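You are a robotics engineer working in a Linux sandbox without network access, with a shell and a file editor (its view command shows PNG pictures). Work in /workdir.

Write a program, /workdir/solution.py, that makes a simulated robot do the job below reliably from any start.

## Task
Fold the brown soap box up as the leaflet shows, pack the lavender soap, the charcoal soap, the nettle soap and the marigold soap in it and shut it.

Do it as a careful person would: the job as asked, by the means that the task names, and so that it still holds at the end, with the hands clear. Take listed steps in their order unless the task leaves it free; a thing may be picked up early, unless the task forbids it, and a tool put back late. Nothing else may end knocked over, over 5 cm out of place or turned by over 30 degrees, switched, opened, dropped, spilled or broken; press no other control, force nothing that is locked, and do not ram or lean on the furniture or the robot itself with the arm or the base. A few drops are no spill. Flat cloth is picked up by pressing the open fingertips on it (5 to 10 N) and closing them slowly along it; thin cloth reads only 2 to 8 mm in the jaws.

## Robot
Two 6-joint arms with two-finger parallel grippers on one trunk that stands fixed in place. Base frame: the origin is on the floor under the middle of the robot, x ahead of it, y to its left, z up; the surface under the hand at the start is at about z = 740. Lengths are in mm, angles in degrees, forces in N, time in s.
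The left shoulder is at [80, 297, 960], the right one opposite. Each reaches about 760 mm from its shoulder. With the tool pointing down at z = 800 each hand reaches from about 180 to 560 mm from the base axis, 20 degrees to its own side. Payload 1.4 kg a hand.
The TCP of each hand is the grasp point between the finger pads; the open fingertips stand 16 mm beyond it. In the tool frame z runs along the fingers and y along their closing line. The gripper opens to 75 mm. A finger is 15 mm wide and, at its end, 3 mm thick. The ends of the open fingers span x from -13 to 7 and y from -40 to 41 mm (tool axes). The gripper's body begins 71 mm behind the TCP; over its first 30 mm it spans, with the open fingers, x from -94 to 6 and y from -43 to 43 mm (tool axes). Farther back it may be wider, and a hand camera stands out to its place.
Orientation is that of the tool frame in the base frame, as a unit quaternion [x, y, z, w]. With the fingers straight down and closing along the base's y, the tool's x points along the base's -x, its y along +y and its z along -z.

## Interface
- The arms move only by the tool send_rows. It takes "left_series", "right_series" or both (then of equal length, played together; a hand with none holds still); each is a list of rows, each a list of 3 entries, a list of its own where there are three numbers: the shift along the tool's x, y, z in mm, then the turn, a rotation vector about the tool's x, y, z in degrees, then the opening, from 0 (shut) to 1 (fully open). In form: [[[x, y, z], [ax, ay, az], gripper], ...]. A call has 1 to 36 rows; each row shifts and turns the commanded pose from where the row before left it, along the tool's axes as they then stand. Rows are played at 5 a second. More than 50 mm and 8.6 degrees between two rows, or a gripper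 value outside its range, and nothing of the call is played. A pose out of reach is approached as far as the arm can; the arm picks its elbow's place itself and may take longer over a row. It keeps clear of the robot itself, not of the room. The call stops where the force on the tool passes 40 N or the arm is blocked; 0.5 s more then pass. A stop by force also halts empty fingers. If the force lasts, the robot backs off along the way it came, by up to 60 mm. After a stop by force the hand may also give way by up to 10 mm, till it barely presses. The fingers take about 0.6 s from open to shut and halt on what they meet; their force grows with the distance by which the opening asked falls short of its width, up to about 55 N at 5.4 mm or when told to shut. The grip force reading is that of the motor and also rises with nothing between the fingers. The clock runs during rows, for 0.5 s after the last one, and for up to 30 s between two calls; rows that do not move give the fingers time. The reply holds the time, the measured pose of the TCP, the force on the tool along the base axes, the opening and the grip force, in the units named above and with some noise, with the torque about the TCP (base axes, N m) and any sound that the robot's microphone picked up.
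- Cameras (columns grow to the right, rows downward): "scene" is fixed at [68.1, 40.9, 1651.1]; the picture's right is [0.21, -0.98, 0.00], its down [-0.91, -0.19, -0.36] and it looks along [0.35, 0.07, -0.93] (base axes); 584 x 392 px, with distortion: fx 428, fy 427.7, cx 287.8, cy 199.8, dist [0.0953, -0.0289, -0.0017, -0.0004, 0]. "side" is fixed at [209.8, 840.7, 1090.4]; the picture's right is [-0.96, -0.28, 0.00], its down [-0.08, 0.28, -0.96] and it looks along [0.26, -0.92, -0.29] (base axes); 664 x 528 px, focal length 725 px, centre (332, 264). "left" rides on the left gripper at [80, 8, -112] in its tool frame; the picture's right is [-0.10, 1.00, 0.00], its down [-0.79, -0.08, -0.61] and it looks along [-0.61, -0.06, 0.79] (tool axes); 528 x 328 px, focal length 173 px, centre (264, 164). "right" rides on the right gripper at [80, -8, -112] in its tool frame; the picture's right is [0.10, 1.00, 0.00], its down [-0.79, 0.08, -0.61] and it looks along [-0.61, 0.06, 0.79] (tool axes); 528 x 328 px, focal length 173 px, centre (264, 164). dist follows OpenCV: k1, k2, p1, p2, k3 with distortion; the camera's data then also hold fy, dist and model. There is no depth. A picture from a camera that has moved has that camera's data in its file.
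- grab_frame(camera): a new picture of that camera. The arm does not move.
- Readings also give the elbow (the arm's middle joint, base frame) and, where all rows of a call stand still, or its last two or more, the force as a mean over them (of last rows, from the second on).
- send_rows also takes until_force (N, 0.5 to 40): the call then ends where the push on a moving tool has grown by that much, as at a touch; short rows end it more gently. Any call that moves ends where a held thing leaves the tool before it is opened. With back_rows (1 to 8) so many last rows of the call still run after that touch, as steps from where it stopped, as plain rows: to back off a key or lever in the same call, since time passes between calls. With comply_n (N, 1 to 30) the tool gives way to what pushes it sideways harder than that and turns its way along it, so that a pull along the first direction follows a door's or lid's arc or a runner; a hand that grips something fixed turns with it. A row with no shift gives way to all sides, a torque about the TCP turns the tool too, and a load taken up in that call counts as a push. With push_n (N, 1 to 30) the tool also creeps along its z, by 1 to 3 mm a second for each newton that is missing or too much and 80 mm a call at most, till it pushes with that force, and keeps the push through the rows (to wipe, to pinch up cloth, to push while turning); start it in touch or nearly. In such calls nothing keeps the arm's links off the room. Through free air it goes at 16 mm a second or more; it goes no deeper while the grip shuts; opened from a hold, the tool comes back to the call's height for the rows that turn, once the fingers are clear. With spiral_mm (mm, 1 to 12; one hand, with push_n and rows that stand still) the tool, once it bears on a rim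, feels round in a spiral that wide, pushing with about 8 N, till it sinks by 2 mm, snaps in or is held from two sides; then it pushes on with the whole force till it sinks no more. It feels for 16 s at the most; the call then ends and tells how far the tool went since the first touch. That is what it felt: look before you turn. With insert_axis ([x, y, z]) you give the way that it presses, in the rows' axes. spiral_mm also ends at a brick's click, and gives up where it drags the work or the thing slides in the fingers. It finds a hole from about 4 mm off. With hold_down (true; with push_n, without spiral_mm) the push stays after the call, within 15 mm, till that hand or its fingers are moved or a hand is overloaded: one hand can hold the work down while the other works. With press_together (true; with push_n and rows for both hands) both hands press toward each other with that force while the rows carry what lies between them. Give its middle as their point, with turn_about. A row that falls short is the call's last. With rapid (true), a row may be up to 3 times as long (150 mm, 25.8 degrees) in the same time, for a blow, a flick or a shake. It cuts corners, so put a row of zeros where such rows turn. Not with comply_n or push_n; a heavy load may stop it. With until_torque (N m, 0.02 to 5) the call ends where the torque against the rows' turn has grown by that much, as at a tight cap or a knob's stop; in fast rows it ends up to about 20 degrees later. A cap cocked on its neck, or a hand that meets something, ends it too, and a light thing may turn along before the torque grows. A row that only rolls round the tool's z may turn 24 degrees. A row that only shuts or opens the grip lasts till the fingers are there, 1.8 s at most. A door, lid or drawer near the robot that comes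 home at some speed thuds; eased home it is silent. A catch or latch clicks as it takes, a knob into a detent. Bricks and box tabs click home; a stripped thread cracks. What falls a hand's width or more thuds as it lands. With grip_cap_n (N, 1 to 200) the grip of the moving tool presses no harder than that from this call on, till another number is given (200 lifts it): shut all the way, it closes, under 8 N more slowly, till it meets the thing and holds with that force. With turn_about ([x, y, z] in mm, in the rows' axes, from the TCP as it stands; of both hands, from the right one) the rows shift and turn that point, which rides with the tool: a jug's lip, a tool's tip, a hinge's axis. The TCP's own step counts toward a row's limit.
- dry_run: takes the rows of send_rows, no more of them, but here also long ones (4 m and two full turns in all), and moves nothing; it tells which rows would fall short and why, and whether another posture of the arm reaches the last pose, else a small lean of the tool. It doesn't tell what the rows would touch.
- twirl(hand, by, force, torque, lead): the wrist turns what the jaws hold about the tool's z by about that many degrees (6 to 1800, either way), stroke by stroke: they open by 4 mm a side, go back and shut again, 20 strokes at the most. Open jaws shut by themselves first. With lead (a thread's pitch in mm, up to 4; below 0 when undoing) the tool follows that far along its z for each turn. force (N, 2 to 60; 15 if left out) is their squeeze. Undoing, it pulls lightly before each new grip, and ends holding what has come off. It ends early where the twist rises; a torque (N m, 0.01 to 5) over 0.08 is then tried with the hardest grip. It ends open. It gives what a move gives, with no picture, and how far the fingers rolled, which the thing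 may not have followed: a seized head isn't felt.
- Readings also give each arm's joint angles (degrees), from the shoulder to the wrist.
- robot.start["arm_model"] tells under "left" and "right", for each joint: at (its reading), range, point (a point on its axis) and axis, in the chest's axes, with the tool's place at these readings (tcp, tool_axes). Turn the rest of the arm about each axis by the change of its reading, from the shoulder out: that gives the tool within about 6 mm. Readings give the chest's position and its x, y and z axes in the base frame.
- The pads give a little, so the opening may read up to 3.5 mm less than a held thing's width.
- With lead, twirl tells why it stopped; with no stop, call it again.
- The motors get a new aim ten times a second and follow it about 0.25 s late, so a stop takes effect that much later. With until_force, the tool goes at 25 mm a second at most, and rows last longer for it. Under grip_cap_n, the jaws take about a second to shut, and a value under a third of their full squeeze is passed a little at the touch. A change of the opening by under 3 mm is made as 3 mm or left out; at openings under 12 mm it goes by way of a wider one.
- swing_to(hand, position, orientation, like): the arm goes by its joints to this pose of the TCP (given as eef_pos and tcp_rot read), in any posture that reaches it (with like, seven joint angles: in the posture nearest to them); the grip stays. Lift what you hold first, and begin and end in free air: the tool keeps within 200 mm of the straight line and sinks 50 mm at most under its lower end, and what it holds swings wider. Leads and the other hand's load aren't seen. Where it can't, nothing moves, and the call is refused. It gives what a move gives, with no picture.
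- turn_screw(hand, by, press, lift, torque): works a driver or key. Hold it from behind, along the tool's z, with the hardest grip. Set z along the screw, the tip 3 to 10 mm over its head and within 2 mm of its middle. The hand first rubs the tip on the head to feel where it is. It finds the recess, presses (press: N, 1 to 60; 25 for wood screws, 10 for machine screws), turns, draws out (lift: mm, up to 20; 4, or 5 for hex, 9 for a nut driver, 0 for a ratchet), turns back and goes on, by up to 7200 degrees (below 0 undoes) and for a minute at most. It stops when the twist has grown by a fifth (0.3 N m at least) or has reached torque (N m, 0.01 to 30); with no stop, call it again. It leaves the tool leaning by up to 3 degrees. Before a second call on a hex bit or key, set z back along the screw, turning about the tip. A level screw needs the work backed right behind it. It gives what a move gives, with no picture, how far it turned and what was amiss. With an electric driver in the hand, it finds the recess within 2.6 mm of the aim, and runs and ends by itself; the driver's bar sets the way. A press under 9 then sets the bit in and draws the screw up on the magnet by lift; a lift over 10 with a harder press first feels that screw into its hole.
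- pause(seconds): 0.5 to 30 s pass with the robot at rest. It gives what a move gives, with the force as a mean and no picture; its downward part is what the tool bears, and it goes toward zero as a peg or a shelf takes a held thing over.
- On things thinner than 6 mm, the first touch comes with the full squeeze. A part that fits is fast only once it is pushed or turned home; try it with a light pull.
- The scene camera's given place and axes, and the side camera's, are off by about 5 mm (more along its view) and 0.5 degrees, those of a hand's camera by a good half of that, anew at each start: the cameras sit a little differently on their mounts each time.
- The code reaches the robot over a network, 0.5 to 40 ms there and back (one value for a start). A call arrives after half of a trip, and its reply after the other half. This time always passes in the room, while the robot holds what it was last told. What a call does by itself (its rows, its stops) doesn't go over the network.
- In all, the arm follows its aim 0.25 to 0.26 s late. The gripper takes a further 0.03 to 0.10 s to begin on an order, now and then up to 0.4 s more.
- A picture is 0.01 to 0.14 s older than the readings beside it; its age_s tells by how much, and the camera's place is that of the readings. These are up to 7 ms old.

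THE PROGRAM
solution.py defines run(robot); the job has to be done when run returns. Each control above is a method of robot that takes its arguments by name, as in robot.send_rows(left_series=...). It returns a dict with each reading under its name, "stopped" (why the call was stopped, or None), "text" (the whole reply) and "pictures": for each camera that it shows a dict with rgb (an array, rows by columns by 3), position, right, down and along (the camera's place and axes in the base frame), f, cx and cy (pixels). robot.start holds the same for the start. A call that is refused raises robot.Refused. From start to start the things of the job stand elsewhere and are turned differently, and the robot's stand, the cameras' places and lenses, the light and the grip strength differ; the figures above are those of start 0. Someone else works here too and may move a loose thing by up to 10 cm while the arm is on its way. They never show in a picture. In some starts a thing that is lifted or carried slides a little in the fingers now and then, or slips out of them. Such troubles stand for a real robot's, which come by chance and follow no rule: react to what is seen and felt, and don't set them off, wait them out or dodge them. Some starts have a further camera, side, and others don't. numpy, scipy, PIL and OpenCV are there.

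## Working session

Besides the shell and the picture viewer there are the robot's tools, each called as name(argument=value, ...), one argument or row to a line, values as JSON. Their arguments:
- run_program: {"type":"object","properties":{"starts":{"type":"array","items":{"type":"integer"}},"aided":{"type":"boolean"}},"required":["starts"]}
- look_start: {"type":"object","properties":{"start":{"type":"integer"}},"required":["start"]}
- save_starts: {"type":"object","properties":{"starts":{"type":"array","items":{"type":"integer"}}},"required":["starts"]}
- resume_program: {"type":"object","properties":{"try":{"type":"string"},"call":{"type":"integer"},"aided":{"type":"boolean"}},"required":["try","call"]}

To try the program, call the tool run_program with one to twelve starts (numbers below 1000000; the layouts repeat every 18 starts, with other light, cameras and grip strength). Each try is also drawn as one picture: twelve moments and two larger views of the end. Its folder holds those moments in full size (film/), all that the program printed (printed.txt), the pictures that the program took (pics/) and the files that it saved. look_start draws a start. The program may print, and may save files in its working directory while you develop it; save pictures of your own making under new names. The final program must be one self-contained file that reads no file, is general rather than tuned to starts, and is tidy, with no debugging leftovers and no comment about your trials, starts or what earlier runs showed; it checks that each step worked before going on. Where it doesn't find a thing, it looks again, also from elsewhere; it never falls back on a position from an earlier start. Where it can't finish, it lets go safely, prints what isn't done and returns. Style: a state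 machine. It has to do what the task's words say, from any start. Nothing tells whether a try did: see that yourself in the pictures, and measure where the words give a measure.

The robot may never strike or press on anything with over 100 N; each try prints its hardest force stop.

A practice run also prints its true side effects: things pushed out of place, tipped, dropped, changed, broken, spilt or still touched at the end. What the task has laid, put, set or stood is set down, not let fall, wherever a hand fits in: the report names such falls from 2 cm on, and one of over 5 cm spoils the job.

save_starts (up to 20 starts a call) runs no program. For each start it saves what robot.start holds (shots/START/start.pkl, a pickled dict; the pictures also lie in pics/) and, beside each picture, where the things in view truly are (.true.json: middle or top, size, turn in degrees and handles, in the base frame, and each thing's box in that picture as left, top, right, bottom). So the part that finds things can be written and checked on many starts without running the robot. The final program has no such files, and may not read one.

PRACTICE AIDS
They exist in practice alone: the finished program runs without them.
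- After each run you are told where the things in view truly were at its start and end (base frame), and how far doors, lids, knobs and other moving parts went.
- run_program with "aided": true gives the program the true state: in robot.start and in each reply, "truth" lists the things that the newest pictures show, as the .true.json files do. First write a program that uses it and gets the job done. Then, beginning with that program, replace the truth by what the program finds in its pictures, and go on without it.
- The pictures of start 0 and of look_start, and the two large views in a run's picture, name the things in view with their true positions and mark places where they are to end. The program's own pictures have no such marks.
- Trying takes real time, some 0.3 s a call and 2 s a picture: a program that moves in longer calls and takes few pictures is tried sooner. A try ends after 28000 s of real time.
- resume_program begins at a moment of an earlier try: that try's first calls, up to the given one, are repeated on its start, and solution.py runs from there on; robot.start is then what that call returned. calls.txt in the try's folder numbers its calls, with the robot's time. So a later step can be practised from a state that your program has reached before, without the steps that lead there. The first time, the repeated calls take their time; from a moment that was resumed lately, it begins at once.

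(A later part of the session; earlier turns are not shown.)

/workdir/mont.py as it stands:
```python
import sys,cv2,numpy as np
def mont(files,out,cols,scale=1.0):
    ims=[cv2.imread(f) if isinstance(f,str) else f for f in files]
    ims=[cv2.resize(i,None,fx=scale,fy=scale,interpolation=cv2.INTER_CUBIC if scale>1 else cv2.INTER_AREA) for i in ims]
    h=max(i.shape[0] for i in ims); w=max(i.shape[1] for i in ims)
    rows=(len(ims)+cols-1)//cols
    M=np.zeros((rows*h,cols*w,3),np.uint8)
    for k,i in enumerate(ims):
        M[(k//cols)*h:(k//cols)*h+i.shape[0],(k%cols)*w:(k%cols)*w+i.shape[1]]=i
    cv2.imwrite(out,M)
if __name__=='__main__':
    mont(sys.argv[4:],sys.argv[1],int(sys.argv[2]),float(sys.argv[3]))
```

View /workdir/v/a.png

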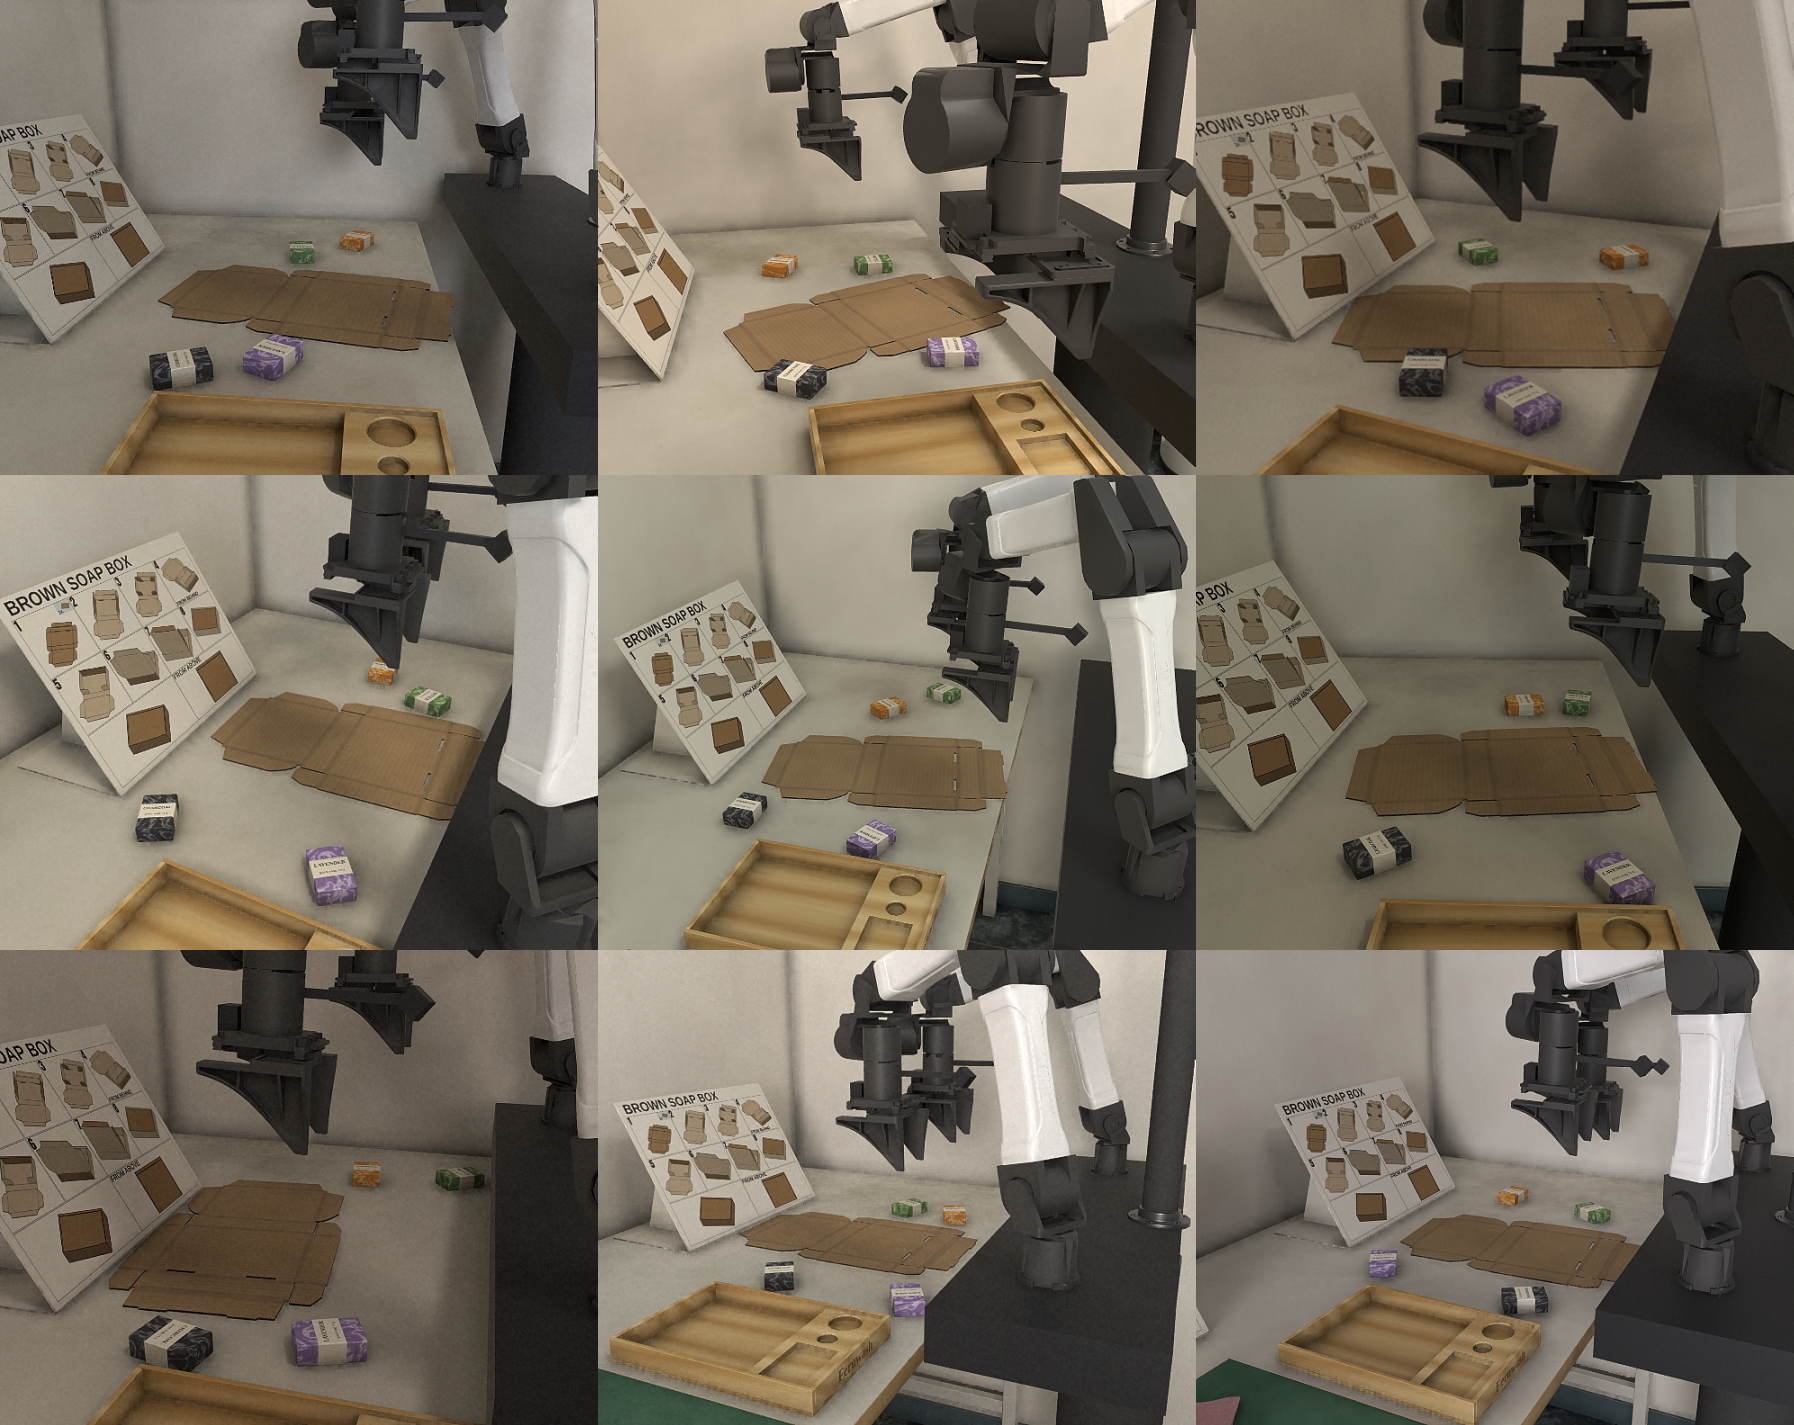

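View /workdir/v/b.png

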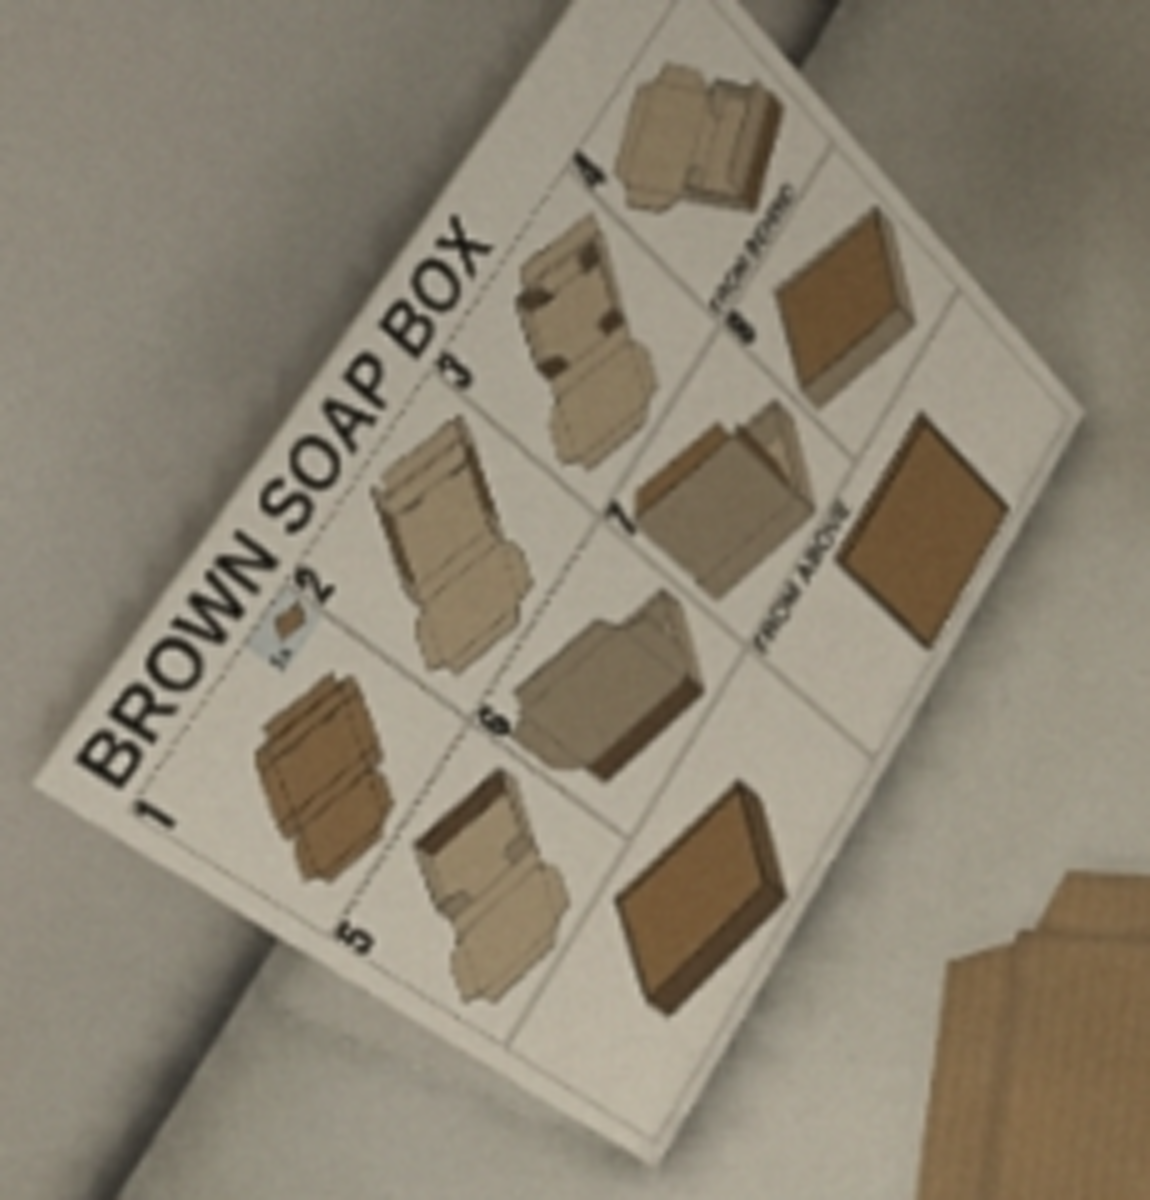

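run_program(
  starts=[0],
  aided=true,
)

```text
start 0: the program ran to its end; ended at 29 s after 26 calls; force stops 0; side effects: none; picture: runs/002_start0/film.png
truly, at the start (base frame, mm): brown soap box middle [325.0, 96.0, 741.0], turned -82.0 degrees; lavender soap middle [343.0, 277.0, 752.0], turned 17.0 degrees; brown soap box inside top [326.0, 96.0, 743.0], turned -82.0 degrees; charcoal soap middle [444.0, 305.0, 752.0], turned -85.0 degrees; nettle soap middle [276.0, -133.0, 752.0], turned -134.0 degrees; marigold soap middle [426.0, -130.0, 752.0], turned 116.0 degrees; brown soap box right side middle [341.0, -14.0, 741.0], turned to 0.0 degrees (shut 90.0, open 0.0); brown soap box right front ear middle [247.0, -28.0, 741.0], turned to 0.0 degrees (shut 90.0, open 0.0); brown soap box right back ear middle [433.0, 0.0, 741.0], turned to 0.0 degrees (shut 90.0, open 0.0); brown soap box front wall middle [232.0, 82.0, 741.0], turned to -0.0 degrees (shut 90.0, open 0.0); brown soap box left side middle [308.0, 206.0, 741.0], turned to 0.0 degrees (shut 90.0, open 0.0); brown soap box wall top middle [209.0, 79.0, 741.0], turned to 0.0 degrees (shut 90.0, open 0.0); brown soap box inner wall middle [187.0, 75.0, 741.0], turned to 0.0 degrees (shut 90.0, open 0.0); brown soap box back wall middle [417.0, 110.0, 741.0], turned to -0.0 degrees (shut 90.0, open 0.0); brown soap box left front ear middle [214.0, 192.0, 741.0], turned to 0.0 degrees (shut 90.0, open 0.0); brown soap box left back ear middle [400.0, 219.0, 741.0], turned to 0.0 degrees (shut 90.0, open 0.0)
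truly, at the end (base frame, mm): brown soap box middle [325.0, 96.0, 741.0], turned -82.0 degrees; lavender soap middle [343.0, 277.0, 752.0], turned 17.0 degrees; brown soap box inside top [326.0, 96.0, 743.0], turned -82.0 degrees; charcoal soap middle [444.0, 305.0, 752.0], turned -85.0 degrees; nettle soap middle [276.0, -133.0, 752.0], turned -134.0 degrees; marigold soap middle [426.0, -130.0, 752.0], turned 116.0 degrees; brown soap box right back ear middle [433.0, 0.0, 741.0], turned to 0.0 degrees (shut 90.0, open 0.0); brown soap box right side middle [341.0, -14.0, 741.0], turned to 0.0 degrees (shut 90.0, open 0.0); brown soap box right lid wing middle [522.0, 23.0, 741.0], turned to 0.0 degrees (shut 90.0, open 0.0); brown soap box left side middle [308.0, 206.0, 741.0], turned to 0.0 degrees (shut 90.0, open 0.0); brown soap box right front ear middle [247.0, -28.0, 741.0], turned to 0.0 degrees (shut 90.0, open 0.0); brown soap box left front ear middle [214.0, 192.0, 741.0], turned to 0.0 degrees (shut 90.0, open 0.0); brown soap box left back ear middle [400.0, 219.0, 741.0], turned to 0.0 degrees (shut 90.0, open 0.0); brown soap box back wall middle [417.0, 110.0, 741.0], turned to -0.0 degrees (shut 90.0, open 0.0); brown soap box lid middle [505.0, 123.0, 741.0], turned to 0.0 degrees (shut 90.0, open 0.0); brown soap box front wall middle [232.0, 82.0, 741.0], turned to -0.0 degrees (shut 90.0, open 0.0)
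truly, parts that move: brown soap box right side turns from 90 (shut) to 0 (open) degrees: 0 at the start, 0 to 0 on the way, 0 at the end; brown soap box right front ear turns from 90 (shut) to 0 (open) degrees: 0 at the start, 0 to 0 on the way, 0 at the end; brown soap box right back ear turns from 90 (shut) to 0 (open) degrees: 0 at the start, 0 to 0 on the way, 0 at the end; brown soap box front wall turns from 90 (shut) to 0 (open) degrees: -0 at the start, -0 to -0 on the way, -0 at the end; brown soap box left side turns from 90 (shut) to 0 (open) degrees: 0 at the start, 0 to 0 on the way, 0 at the end; brown soap box wall top turns from 90 (shut) to 0 (open) degrees: 0 at the start, 0 to 0 on the way, 0 at the end; brown soap box inner wall turns from 90 (shut) to 0 (open) degrees: 0 at the start, 0 to 0 on the way, 0 at the end; brown soap box back wall turns from 90 (shut) to 0 (open) degrees: -0 at the start, -0 to -0 on the way, -0 at the end
-82.0}, {'name': 'charcoal soap', 'centre': [444.0, 305.0, 752.0], 'size': [68.0, 46.0, 24.0], 'yaw': -85.0, 'tilt': 0, 'foot_top_z': [740.0, 764.0]}, {'name': 'nettle soap', 'centre': [276.0, -133.0, 752.0], 'size': [68.0, 46.0, 24.0], 'yaw': -134.0, 'tilt': 0, 'foot_top_z': [740.0, 764.0]}, {'name': 'marigold soap', 'centre': [426.0, -130.0, 752.0], 'size': [68.0, 46.0, 24.0], 'yaw': 116.0, 'tilt': 0, 'foot_top_z': [740.0, 764.0]}, {'name': 'brown soap box right back ear', 'centre': [433.0, 0.0, 741.0], 'handles': [[448.0, 6.0, 741.0]], 'moves': 'turns', 'axis': [0.15, -0.99, 0.0], 'pivot': [411.0, -4.0, 741.0], 'now': 0.0, 'shut_open': [90.0, 0.0]}, {'name': 'brown soap box right side', 'centre': [341.0, -14.0, 741.0], 'moves': 'turns', 'axis': [-0.99, -0.15, 0.0], 'pivot': [338.0, 5.0, 741.0], 'now': 0.0, 'shut_open':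 [90.0, 0.0]}, {'name': 'brown soap box right lid wing', 'centre': [522.0, 23.0, 741.0], 'handles': [[532.0, 16.0, 741.0]], 'moves': 'turns', 'axis': [-0.99, -0.15, 0.0], 'pivot': [518.0, 37.0, 741.0], 'now': 0.0, 'shut_open': [90.0, 0.0]}, {'name': 'brown soap box left side', 'centre': [308.0, 206.0, 741.0], 'moves': 'turns', 'axis': [0.99, 0.15, 0.0], 'pivot': [311.0, 186.0, 741.0], 'now': 0.0, 'shut_open': [90.0, 0.0]}, {'name': 'brown soap box right front ear', 'centre': [247.0, -28.0, 741.0], 'handles': [[229.0, -26.0, 741.0]], 'moves': 'turns', 'axis': [-0.15, 0.99, 0.0], 'pivot': [271.0, -25.0, 741.0], 'now': 0.0, 'shut_open': [90.0, 0.0]}, {'name': 'brown soap box left front ear', 'centre': [214.0, 192.0, 741.0], 'handles': [[198.0, 181.0, 741.0]], 'moves': 'turns', 'axis': [-0.15, 0.99, 0.0], 'pivot': [238.0, 196.0, 741.0], 'now': 0.0, 'shut_open': [90.0, 0.0]}, {'name': 'brown soap box left back ear', 'centre': [400.0, 219.0, 741.0], 'handles': [[418.0, 214.0, 741.0]], 'moves': 'turns', 'axis': [0.15, -0.99, 0.0], 'pivot': [378.0, 217.0, 741.0], 'now': 0.0, 'shut_open': [90.0, 0.0]}, {'name': 'brown soap box back wall', 'centre': [417.0, 110.0, 741.0], 'moves': 'turns', 'axis': [0.15, -0.99, 0.0], 'pivot': [398.0, 107.0, 741.0], 'now': -0.0, 'shut_open': [90.0, 0.0]}, {'name': 'brown soap box lid', 'centre': [505.0, 123.0, 741.0], 'moves': 'turns', 'axis': [0.15, -0.99, 0.0], 'pivot': [437.0, 113.0, 741.0], 'now': 0.0, 'shut_open': [90.0, 0.0]}, {'name': 'brown soap box front wall', 'centre': [232.0, 82.0, 741.0], 'moves': 'turns', 'axis': [-0.15, 0.99, 0.0], 'pivot': [251.0, 85.0, 741.0], 'now': -0.0, 'shut_open': [90.0, 0.0]}]
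```

```bash
cd /workdir; ls -R runs/002_start0 | head -70; cut -c1-420 runs/002_start0/printed.txt | head -150; cat runs/002_start0/calls.txt | cut -c1-200 | head -8
```

```text
runs/002_start0:
calls.txt
film
film.png
pics
printed.txt
solution.py

runs/002_start0/film:
00_0s.png
01_6s.png
02_6s.png
03_11s.png
04_11s.png
05_17s.png
06_17s.png
07_22s.png
08_22s.png
09_29s.png
10_29s.png
11_29s.png

runs/002_start0/pics:
000_left.json
000_left.png
000_right.json
000_right.png
000_scene.json
000_scene.png
000_side.json
000_side.png
031_right.json
031_right.png
['Refused', 'start']
dict_keys(['stopped', 'text', 't', 'left_eef_pos', 'left_tcp_rot', 'left_force', 'left_torque', 'left_width', 'left_grasp_force', 'left_joint angles', 'left_elbow', 'right_eef_pos', 'right_tcp_rot', 'right_force', 'right_torque', 'right_width', 'right_grasp_force', 'right_joint angles', 'right_elbow', 'chest position', 'chest axes', 'truth', 'pictures', 'arm_model'])
t: 1.2
left_eef_pos: [297.1, 259.9, 1019.9]
left_tcp_rot: [0.001, 1.0, -0.003, 0.001]
left_force: [0.3, 0.3, -0.2]
left_mean force: [-0.1, 0.09, 0.07]
left_torque: [0.01, -0.03, 0.03]
left_width: 74.9
left_grasp_force: 0.0
left_joint angles: [8.0, 3.0, 0.0, 92.4, 84.5, 89.8, 7.9]
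left_elbow: [94.0, 294.8, 1223.9]
right_eef_pos: [326.5, -74.6, 951.0]
right_tcp_rot: [-0.001, 1.0, -0.001, 0.002]
right_force: [-0.1, -0.5, -0.1]
right_mean force: [-0.08, 0.35, -0.19]
right_torque: [0.01, -0.02, -0.01]
right_width: 74.9
right_grasp_force: 0.1
right_joint angles: [36.1, 24.9, 0.0, 80.7, 74.3, 90.2, 36.0]
right_elbow: [165.9, -223.1, 1199.0]
right joints allow a turn about the tool's z of: [80.0, -160.0]
chest position: [0.1, 0.1, 960.0]
chest axes: [[1.0, 0.0, 0.0], [0.0, 1.0, 0.0], [0.0, 0.0, 1.0]]
['stopped', 'text', 't', 'left_eef_pos', 'left_tcp_rot', 'left_force', 'left_mean force', 'left_torque', 'left_width', 'left_grasp_force', 'left_joint angles', 'left_elbow', 'right_eef_pos', 'right_tcp_rot', 'right_force', 'right_mean force', 'right_torque', 'right_width', 'right_grasp_force', 'right_joint angles', 'right_elbow', "right joints allow a turn about the tool's z of", 'chest position', 'chest axes', 'trut
0.7359342575073242
2.3 [326.5, -74.6, 951.0] [-0.001, 1.0, -0.001, 0.002] [-0.2, -0.4, 0.0] [297.1, 259.9, 1019.9] 1.4474878311157227
3.4 [326.5, -74.6, 951.0] [-0.001, 1.0, -0.001, 0.002] [-0.3, 0.0, 0.3] [297.1, 259.9, 1019.9] 2.103227376937866
4.5 [326.5, -74.6, 951.0] [-0.001, 1.0, -0.001, 0.002] [-0.5, 0.0, 0.5] [297.1, 259.9, 1019.9] 2.775299310684204
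[-25, 0, 0] 5.8 [419.4, -74.2, 951.6] [0.0, 1.0, 0.0, 0.005] [-7.6, -4.1, -2.1] 3.631211280822754
    6.8 [419.6, -74.0, 951.7] [0.0, 1.0, 0.0, 0.006] [-4.4, -1.5, -1.6] 4.853717803955078
[0, 25, 0] 7.5 [418.8, -69.0, 951.2] [0.0, 1.0, 0.001, 0.008] [0.1, -0.6, 0.4] 5.367785692214966
    8.5 [418.8, -68.8, 951.0] [0.0, 1.0, 0.001, 0.007] [-3.0, -1.2, -0.5] 6.005314111709595
[0, 0, 25] 9.8 [420.9, -67.2, 854.9] [0.0, 1.0, 0.002, 0.011] [3.1, 0.9, 2.3] 6.922635078430176
    10.8 [420.5, -67.1, 854.1] [0.0, 1.0, 0.002, 0.01] [-0.2, -0.1, 0.3] 7.626781702041626
[25, 0, 0] 12.2 [319.0, -68.5, 846.7] [-0.001, 1.0, -0.001, 0.002] [5.5, 2.4, 0.4] 8.99402117729187
    13.2 [318.8, -68.8, 846.5] [-0.001, 1.0, -0.002, 0.001] [2.0, 0.4, -0.3] 9.5949866771698
[0, -25, 0] 14.5 [318.9, -166.3, 846.1] [0.001, 1.0, -0.002, 0.003] [2.3, 1.3, -0.2] 10.439445972442627
    15.5 [318.4, -167.0, 846.2] [0.001, 1.0, -0.003, 0.003] [0.9, 0.7, -0.7] 11.021707534790039
[0, 0, -25] 16.8 [317.7, -168.6, 944.5] [0.001, 1.0, -0.003, 0.003] [-0.6, 0.1, -4.0] 11.838918685913086
    17.8 [317.8, -168.1, 944.5] [0.0, 1.0, -0.002, 0.004] [-0.2, 0.3, -1.0] 12.92670726776123
[-1, 0, 0] 19.1 [321.5, -167.1, 947.2] [0.001, 1.0, 0.0, 0.009] [-1.8, -0.5, -1.1] 13.70001220703125
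    20.1 [321.5, -167.1, 947.2] [0.001, 1.0, 0.0, 0.009] [-2.0, 0.3, -1.4] 14.416037321090698
[-1, 0, 0] 21.4 [326.0, -166.8, 947.9] [0.001, 1.0, 0.0, 0.009] [-2.3, -0.2, -0.9] 15.272748470306396
    22.4 [326.0, -166.8, 948.0] [0.001, 1.0, 0.0, 0.009] [-2.6, 0.7, -0.8] 15.967400074005127
[-1, 0, 0] 23.7 [330.8, -166.6, 948.1] [0.002, 1.0, 0.0, 0.009] [-2.1, -1.0, -1.6] 17.544111251831055
    24.7 [330.9, -166.6, 948.1] [0.002, 1.0, 0.001, 0.01] [-2.1, 0.6, -1.1] 18.180453300476074
t: 24.7
left_eef_pos: [297.0, 259.9, 1019.9]
left_tcp_rot: [0.001, 1.0, -0.003, 0.001]
left_force: [0.7, 0.2, 0.8]
left_mean force: [0.22, 0.14, 0.23]
left_torque: [-0.01, 0.0, 0.01]
left_width: 74.9
left_grasp_force: 0.0
left_joint angles: [8.0, 3.0, 0.0, 92.4, 84.5, 89.8, 7.9]
left_elbow: [93.0, 295.2, 1223.9]
right_eef_pos: [330.9, -166.6, 948.1]
right_tcp_rot: [0.002, 1.0, 0.001, 0.01]
right_force: [-2.1, 0.6, -1.1]
right_mean force: [-1.67, -0.45, -0.96]
right_torque: [0.0, -0.05, -0.05]
right_width: 74.9
right_grasp_force: 0.1
right_joint angles: [23.1, 14.7, 0.0, 95.1, 69.2, 90.4, 23.3]
right_elbow: [139.9, -265.9, 1214.9]
chest position: [0.1, 0.1, 960.0]
chest axes: [[1.0, 0.0, 0.0], [0.0, 1.0, 0.0], [0.0, 0.0, 1.0]]
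['stopped', 'text', 't', 'left_eef_pos', 'left_tcp_rot', 'left_force', 'left_mean force', 'left_torque', 'left_width', 'left_grasp_force', 'left_joint angles', 'left_elbow', 'right_eef_pos', 'right_tcp_rot', 'right_force', 'right_mean force', 'right_torque', 'right_width', 'right_grasp_force', 'right_joint angles', 'right_elbow', 'chest position', 'chest axes', 'truth', 'pictures'] [] 16
right hand would fall short: row 1 (row 1: joint 4 at its end (1 is at the shoulder); short by 266.0 mm and 0.0 degrees; no clear posture reaches the last pose from here)
['stopped', 'text', 'right hand would fall short', 'truth', 'pictures'] [] 16
t: 26.4
left_eef_pos: [297.0, 260.0, 1019.9]
left_tcp_rot: [0.001, 1.0, -0.003, 0.001]
left_force: [-1.0, -0.4, -0.4]
left_torque: [-0.01, -0.01, 0.04]
left_width: 74.9
left_grasp_force: 0.0
left_joint angles: [8.0, 3.0, 0.0, 92.4, 84.5, 89.8, 7.9]
left_elbow: [93.0, 295.2, 1223.9]
right_eef_pos: [443.7, -112.5, 950.8]
right_tcp_rot: [-0.001, 1.0, 0.0, 0.009]
right_force: [-8.7, -3.7, -2.4]
right_torque: [0.02, -0.08, 0.05]
right_width: 74.9
right_grasp_force: 0.0
right_joint angles: [23.8, 48.2, 0.0, 42.7, 88.1, 90.4, 23.7]
right_elbow: [257.9, -212.1, 1135.9]
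right hand out of reach, approached as far as the arm can: row 6 (row 6: joint 4 at its end (1 is at the shoulder); short by 8.0 mm and 0.0 degrees)
right joints allow a turn about the tool's z of: [90.0, -10.0]
chest position: [0.1, 0.1, 960.0]
chest axes: [[1.0, 0.0, 0.0], [0.0, 1.0, 0.0], [0.0, 0.0, 1.0]]
['stopped', 'text', 't', 'left_eef_pos', 'left_tcp_rot', 'left_force', 'left_torque', 'left_width', 'left_grasp_force', 'left_joint angles', 'left_elbow', 'right_eef_pos', 'right_tcp_rot', 'right_force', 'right_torque', 'right_width', 'right_grasp_force', 'right_joint angles', 'right_elbow', 'right hand out of reach, approached as far as the arm can', "right joints allow a turn about the tool's z of", 'chest position
t: 28.9
left_eef_pos: [297.0, 259.9, 1019.9]
left_tcp_rot: [0.001, 1.0, -0.003, 0.001]
left_force: [-0.1, -0.1, 0.9]
left_torque: [0.01, 0.01, 0.02]
left_width: 74.9
left_grasp_force: 0.0
left_joint angles: [8.0, 3.0, 0.0, 92.4, 84.5, 89.8, 7.9]
left_elbow: [93.0, 295.2, 1223.9]
right_eef_pos: [443.7, -111.3, 945.9]
right_tcp_rot: [0.001, 0.984, 0.002, 0.176]
right_force: [3.5, 2.3, 0.3]
right_torque: [0.0, 0.04, 0.04]
right_width: 74.9
right_grasp_force: 0.1
right_joint angles: [27.1, 26.4, 0.0, 79.5, 55.8, 98.9, 25.8]
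right_elbow: [182.2, -238.0, 1197.3]
right joints allow a turn about the tool's z of: [90.0, -150.0]
chest position: [0.1, 0.1, 960.0]
chest axes: [[1.0, 0.0, 0.0], [0.0, 1.0, 0.0], [0.0, 0.0, 1.0]]
['stopped', 'text', 't', 'left_eef_pos', 'left_tcp_rot', 'left_force', 'left_torque', 'left_width', 'left_grasp_force', 'left_joint angles', 'left_elbow', 'right_eef_pos', 'right_tcp_rot', 'right_force', 'right_torque', 'right_width', 'right_grasp_force', 'right_joint angles', 'right_elbow', "right joints allow a turn about the tool's z of", 'chest position', 'chest axes', 'truth', 'pictures'] [] 16
taken
['stopped', 'text', 'taken', 'truth', 'pictures'] ['right'] 16
22.408499002456665
[{'name': 'brown soap box', 'centre': [325.0, 96.0, 741.0], 'size': [183.0, 148.0, 3.0], 'yaw': -82.0, 'tilt': 0, 'foot_top_z': [740.0, 743.0]}, {'name': 'lavender soap', 'centre': [343.0, 277.0, 752.0], 'size': [68.0, 46.0, 24.0], 'yaw': 17.0, 'tilt': 0, 'foot_top_z': [740.0, 764.0]}, {'name': 'brown soap box inside', 'top': [326.0, 96.0, 743.0], 'size': [156.0, 111.0], 'yaw': -82.0}, {'name': 'charcoal soap', 'cent
1 1.2 s send_rows
2 2.3 s send_rows
3 3.4 s send_rows
4 4.5 s send_rows
5 5.8 s send_rows
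6 6.8 s pause
7 7.5 s send_rows
8 8.5 s pause
```

```bash
cd /workdir; cat > dev.py <<'E'
import json,pickle,glob,numpy as np,cv2
def load(s):
    d=pickle.load(open(f'/workdir/shots/{s}/start.pkl','rb'))
    T={}
    for f in glob.glob(f'/workdir/shots/{s}/pics/*.true.json'):
        for t in json.load(open(f))['things']: T[t['name']]=t
    return d,T
def project(p,X):
    d=np.asarray(X,float)-p['position']
    x=d@p['right'];y=d@p['down'];z=d@p['along']
    x=x/z;y=y/z
    if 'dist' in p:
        k1,k2,p1,p2,k3=p['dist'];r2=x*x+y*y
        g=1+k1*r2+k2*r2*r2+k3*r2**3
        x,y=x*g+2*p1*x*y+p2*(r2+2*x*x),y*g+p1*(r2+2*y*y)+2*p2*x*y
    return np.stack([p['f']*x+p['cx'],p.get('fy',p['f'])*y+p['cy']],-1)
def boxframe(T):
    b=T['brown soap box'];a=np.radians(b['yaw']+90)
    return np.array(b['centre'][:2]),a
def ortho(p,o,a,z,ur,vr,res):
    u=np.arange(ur[0],ur[1],res);v=np.arange(vr[1],vr[0],-res)
    U,V=np.meshgrid(u,v)
    X=np.stack([o[0]+U*np.cos(a)-V*np.sin(a),o[1]+U*np.sin(a)+V*np.cos(a),np.full_like(U,z)],-1)
    q=project(p,X).astype(np.float32)
    return cv2.remap(p['rgb'],q[...,0],q[...,1],cv2.INTER_CUBIC)
def loadpic(f):
    p={k:(np.array(v) if isinstance(v,list) else v) for k,v in json.load(open(f.replace('.png','.json'))).items()}
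    p['rgb']=cv2.imread(f)[...,::-1].copy();return p
E
python3 - <<'E'
from dev import *
# hinge geometry from truth, all starts
import collections
acc=collections.defaultdict(list)
for s in range(18):
    d,T=load(s);o,a=boxframe(T)
    R=np.array([[np.cos(a),np.sin(a)],[-np.sin(a),np.cos(a)]])
    for n,t in T.items():
        if 'pivot' in t:
            acc[n].append(np.r_[R@(np.array(t['pivot'][:2])-o),R@(np.array(t['centre'][:2])-o),R@(np.array(t['handles'][0][:2])-o) if 'handles' in t else [0,0]])
for n,v in acc.items(): print(n,len(v),np.round(np.mean(v,0),1))
# median ortho
ims=[];ref=None
for s in [2,0,17,6,9,11,13,14,4,5,8,12,16]:
    d,T=load(s);o,a=boxframe(T)
    im=ortho(d['pictures']['scene'],o,a,743,(-190,310),(-160,160),0.5).astype(np.float32)
    ims.append(im)
from mont import mont
mont([i.astype(np.uint8)[...,::-1] for i in ims[:4]],'v/a.png',2,0.8)
# table layout
ims=[]
for s in range(18):
    d,T=load(s)
    im=ortho(d['pictures']['scene'],np.array([0,0]),np.pi/2*0,740,(50,950),(-550,550),3.0)[...,::-1].copy()
    im=np.rot90(im).copy()
    for x in range(100,950,100): cv2.line(im,(0,int((950-x)/3)),(400,int((950-x)/3)),(0,255,255),1) if x in(200,400,600) else None
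    cv2.putText(im,str(s),(5,20),0,0.7,(0,0,255),2)
    ims.append(im)
mont(ims,'v/b.png',5,1)
E
```

```text
brown soap box right side 18 [-0.000e+00 -9.140e+01  1.000e-01 -1.112e+02  0.000e+00  0.000e+00]
brown soap box right front ear 18 [ -70.7 -111.9  -94.9 -111.1 -113.  -106.9]
brown soap box right back ear 17 [  70.9 -111.8   93.2 -110.8  109.2 -106.8]
brown soap box front wall 18 [-74.1  -0.2 -93.7  -0.3   0.    0. ]
brown soap box left side 16 [-0.000e+00  9.130e+01 -1.000e-01  1.111e+02  0.000e+00  0.000e+00]
brown soap box wall top 18 [-1.130e+02 -1.000e-01 -1.167e+02 -3.000e-01  0.000e+00  0.000e+00]
brown soap box inner wall 17 [-119.9   -0.2 -139.1   -0.3 -150.2   -0.2]
brown soap box back wall 17 [74.1 -0.  93.7  0.1  0.   0. ]
brown soap box left front ear 17 [ -70.8  111.5  -95.   110.7 -113.1  102.6]
brown soap box left back ear 14 [ 70.6 111.6  92.8 110.8 109.1 102.8]
brown soap box right lid wing 5 [ 182.1  -87.3  184.6 -101.9  193.  -110.3]
brown soap box left lid wing 1 [182.9  85.3 186.  100.3 194.  108.9]
brown soap box lid 1 [112.5  -0.8 181.9  -1.    0.    0. ]
```

View /workdir/v/a.png

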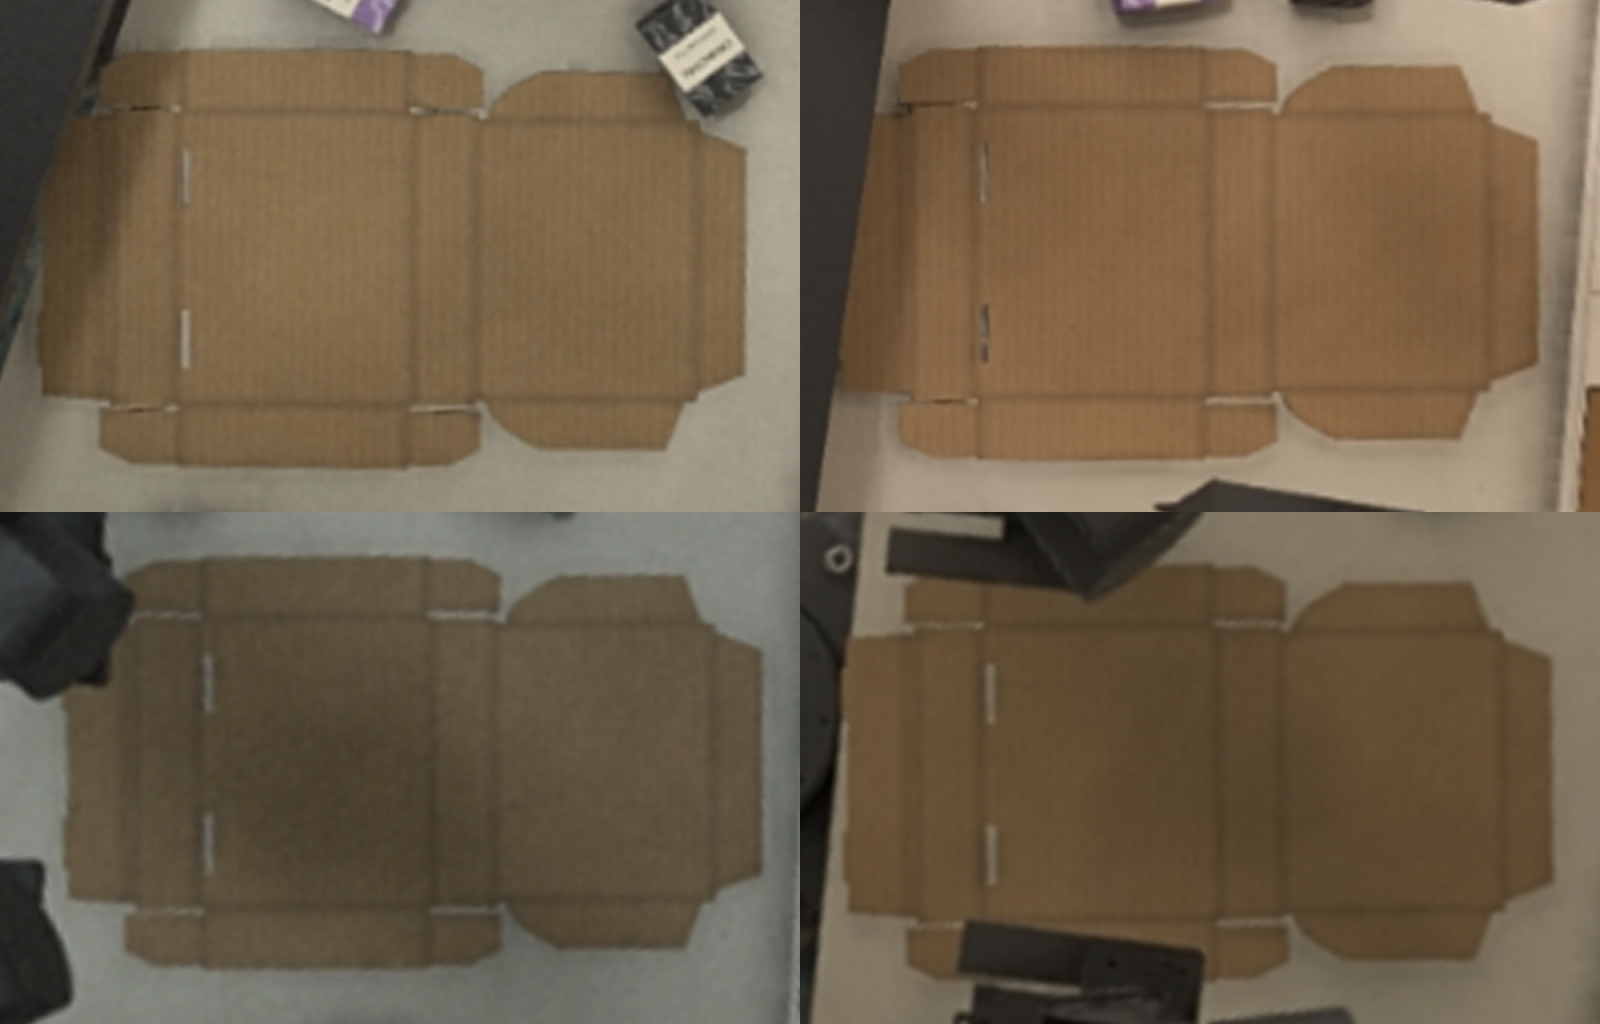

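View /workdir/v/b.png

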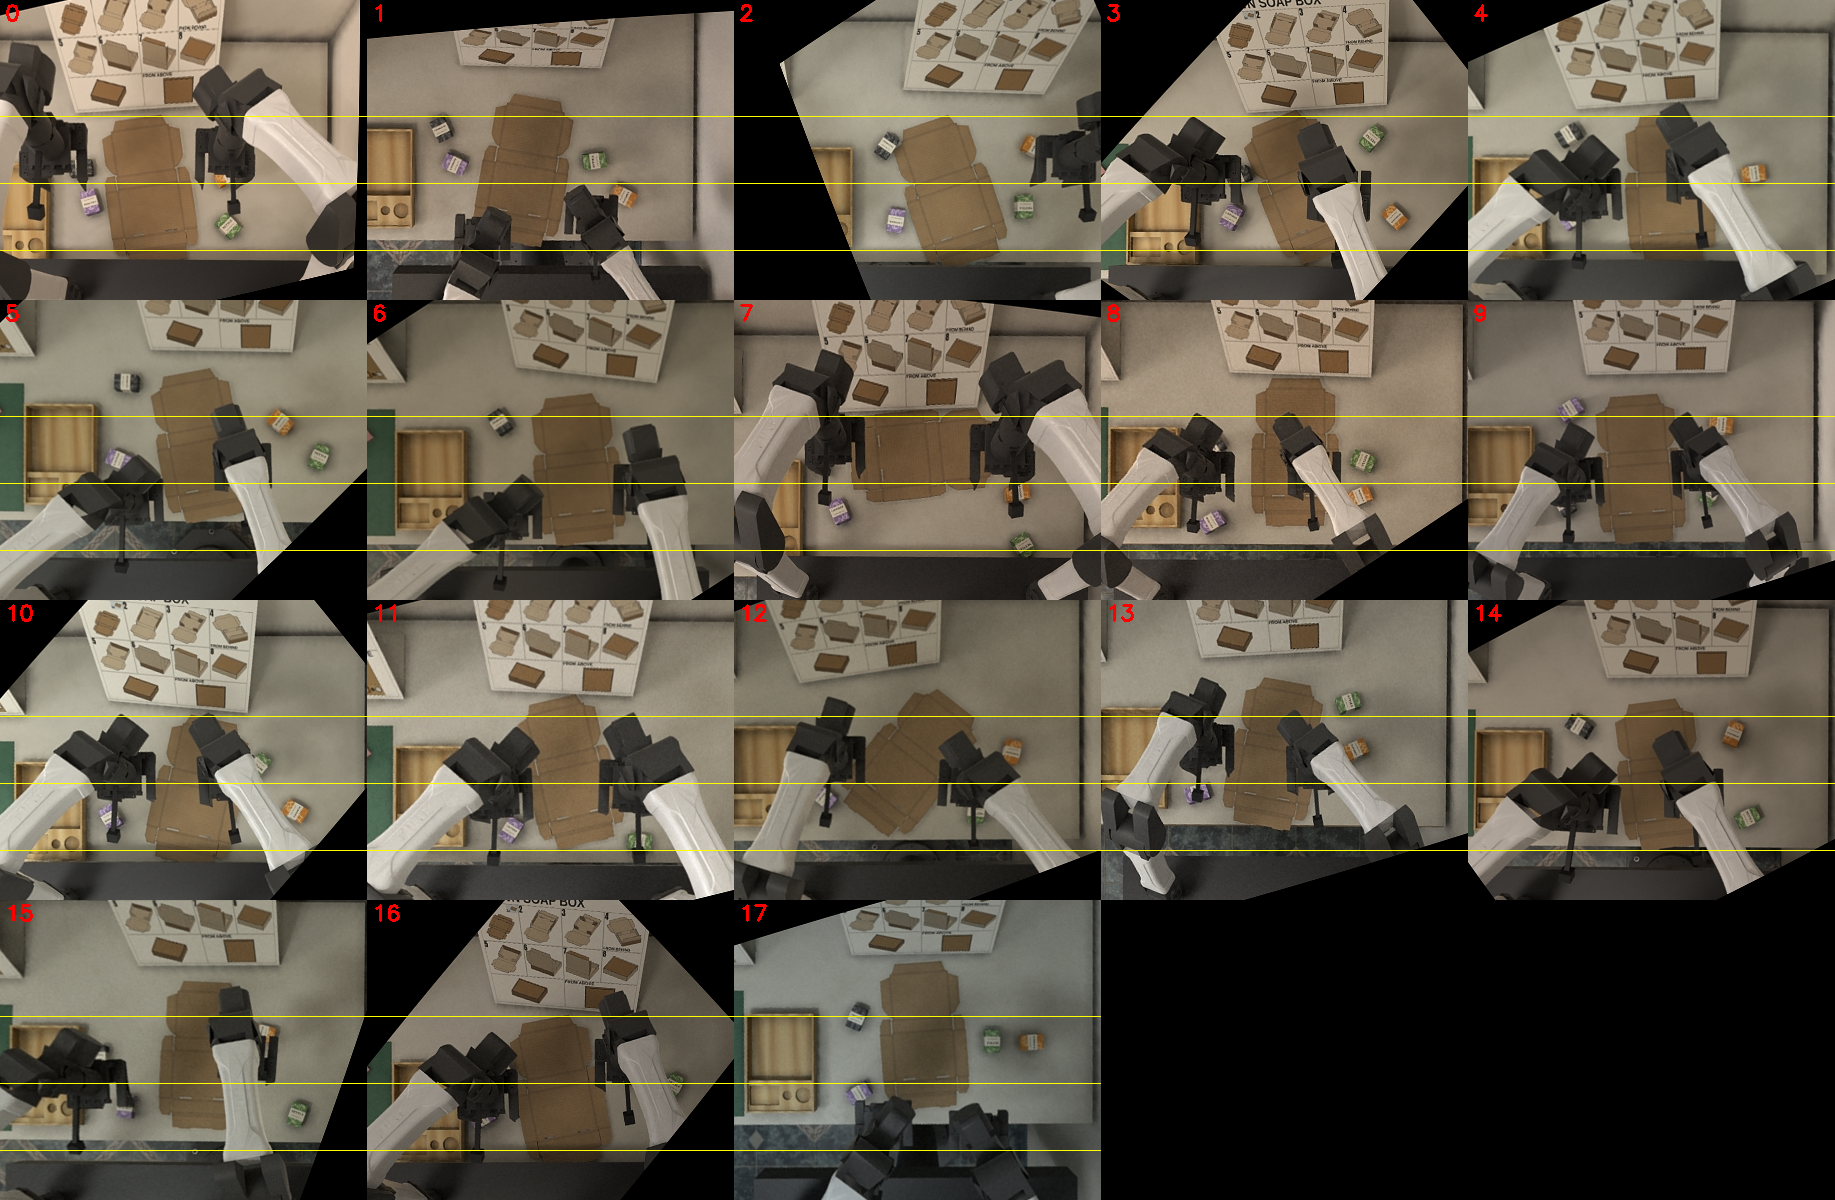

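```bash
cd /workdir
cat > kin.py <<'E'
import numpy as np
from scipy.spatial.transform import Rotation as Rot
class Kin:
    def __init__(s,m,chest=np.array([0,0,960.])):
        k=[0,1,3,4,5,6]
        s.at=np.array(m['at'])[k];s.rng=np.array(m['range'])[k]
        s.pt=np.array(m['point'])[k]+chest;s.ax=np.array(m['axis'])[k]
        s.ax/=np.linalg.norm(s.ax,axis=1)[:,None]
        s.tcp=np.array(m['tcp'])+chest;s.R=Rot.from_matrix(np.array(m['tool_axes']).T).as_matrix()
    def fk(s,q,full=False):
        R=np.eye(3);t=np.zeros(3);P=[];A=[]
        for i in range(6):
            P.append(R@s.pt[i]+t);A.append(R@s.ax[i])
            r=Rot.from_rotvec(s.ax[i]*np.radians(q[i]-s.at[i])).as_matrix()
            t=t+R@(s.pt[i]-r@s.pt[i]);R=R@r
        p=R@s.tcp+t;Rt=R@s.R
        return (p,Rt,np.array(P),np.array(A)) if full else (p,Rt)
    def ik(s,p,R,q0):
        q=np.array(q0,float)
        for it in range(60):
            pp,RR,P,A=s.fk(q,True)
            e=np.r_[p-pp,200*Rot.from_matrix(R@RR.T).as_rotvec()]
            if np.linalg.norm(e)<0.05:break
            J=np.r_[np.cross(A,pp-P).T,200*A.T]
            dq=np.degrees(np.linalg.solve(J.T@J+25*np.eye(6),J.T@e))
            dq*=min(1,20/np.abs(dq).max())
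            q=np.clip(q+dq,s.rng[:,0],s.rng[:,1])
        return q,np.linalg.norm(e)
E
python3 - <<'E'
from dev import *;from kin import *
d,T=load(0);K=Kin(d['arm_model']['right'])
for q,p in (([23.8,48.2,42.7,88.1,90.4,23.7],[443.7,-112.5,950.8]),([27.1,26.4,79.5,55.8,98.9,25.8],[443.7,-111.3,945.9]),([23.1,14.7,95.1,69.2,90.4,23.3],[330.9,-166.6,948.1])):
    print(K.fk(q)[0]-p)
for s in range(18):
    d,T=load(s);m=d['arm_model']
    print(s,np.round(Kin(m['right']).fk([0,0,90,0,90,0])[0],1),np.round(Kin(m['left']).fk([0,0,90,0,90,0])[0],1),m['right']['point'][0],m['right']['range']==m['left']['range'])
print(np.round(K.fk([0,0,90,0,90,0],True)[2],1),np.round(K.fk([0,0,90,0,90,0],True)[3],3),K.fk([0,0,90,0,90,0])[1])
K=Kin(d['arm_model']['left'])
print(np.round(K.fk([0,0,90,0,90,0],True)[2],1),np.round(K.fk([0,0,90,0,90,0],True)[3],3),K.fk([0,0,90,0,90,0])[1])
E
```

```text
[ 0.04491303 -0.15250424  0.19824334]
[ 0.11220618  0.08371673 -0.39026118]
[ 0.22093597 -0.06592399 -0.44027677]
0 [ 565.4 -300.  1240. ] [ 565.2  300.  1240.1] [60.0, -300.0, -40.9] True
1 [ 565.3 -300.1 1240. ] [ 565.3  300.  1240. ] [60.0, -300.0, -40.9] True
2 [ 565.3 -299.9 1239.9] [ 565.3  300.1 1239.9] [60.0, -300.0, -40.9] True
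3 [ 565.3 -299.9 1239.9] [ 565.2  300.1 1240. ] [60.0, -300.0, -40.9] True
4 [ 565.3 -300.  1240. ] [ 565.2  300.  1240. ] [60.0, -300.0, -40.9] True
5 [ 565.3 -300.  1240. ] [ 565.3  299.9 1240. ] [60.0, -300.0, -40.9] True
6 [ 565.3 -300.  1239.9] [ 565.3  299.9 1240. ] [60.0, -300.0, -40.9] True
7 [ 565.3 -300.  1239.9] [ 565.3  300.  1240. ] [60.0, -300.0, -40.9] True
8 [ 565.3 -300.  1240. ] [ 565.2  300.  1240. ] [60.0, -300.0, -40.9] True
9 [ 565.3 -300.  1239.9] [ 565.2  299.9 1240. ] [60.0, -300.0, -40.9] True
10 [ 565.2 -300.  1240. ] [ 565.3  300.  1239.9] [60.0, -300.0, -40.9] True
11 [ 565.3 -300.  1240.1] [ 565.3  300.1 1240. ] [60.0, -300.0, -40.9] True
12 [ 565.3 -300.  1239.9] [ 565.3  300.  1239.9] [60.0, -300.0, -40.9] True
13 [ 565.3 -300.  1240. ] [ 565.3  300.  1239.9] [60.0, -300.0, -40.9] True
14 [ 565.2 -299.9 1240. ] [ 565.4  299.9 1240. ] [60.0, -300.0, -40.9] True
15 [ 565.4 -300.  1240. ] [ 565.3  300.1 1240.1] [60.0, -300.0, -40.9] True
16 [ 565.3 -299.9 1240. ] [ 565.3  300.  1240. ] [60.0, -300.0, -40.9] True
17 [ 565.2 -300.  1240. ] [ 565.3  300.  1240. ] [60.0, -300.0, -40.9] True
[[  60.  -300.   919.1]
 [  80.  -300.   960. ]
 [  80.  -300.  1224. ]
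 [ 325.  -299.9 1284. ]
 [ 399.  -300.  1323.5]
 [ 434.3 -300.  1284. ]] [[ 0.  0.  1.]
 [-0.  1.  0.]
 [-0.  1. -0.]
 [-0.  1. -0.]
 [-0. -0. -1.]
 [ 1.  0.  0.]] [[ 1.22389906e-05 -4.81635267e-06  1.00000000e+00]
 [-1.11201266e-04  9.99999994e-01  4.81771363e-06]
 [-9.99999994e-01 -1.11201324e-04  1.22384549e-05]]
[[  60.   300.   919.1]
 [  80.   299.9  960. ]
 [  80.   300.  1224. ]
 [ 325.   300.  1284. ]
 [ 399.   300.  1323.5]
 [ 434.3  300.  1284.1]] [[ 0.  0. -1.]
 [ 0.  1.  0.]
 [ 0.  1.  0.]
 [ 0.  1.  0.]
 [-0.  0.  1.]
 [-1.  0.  0.]] [[ 2.63057694e-05  3.31977083e-05  9.99999999e-01]
 [-6.27494423e-05  9.99999997e-01 -3.31960575e-05]
 [-9.99999998e-01 -6.27485690e-05  2.63078525e-05]]
```

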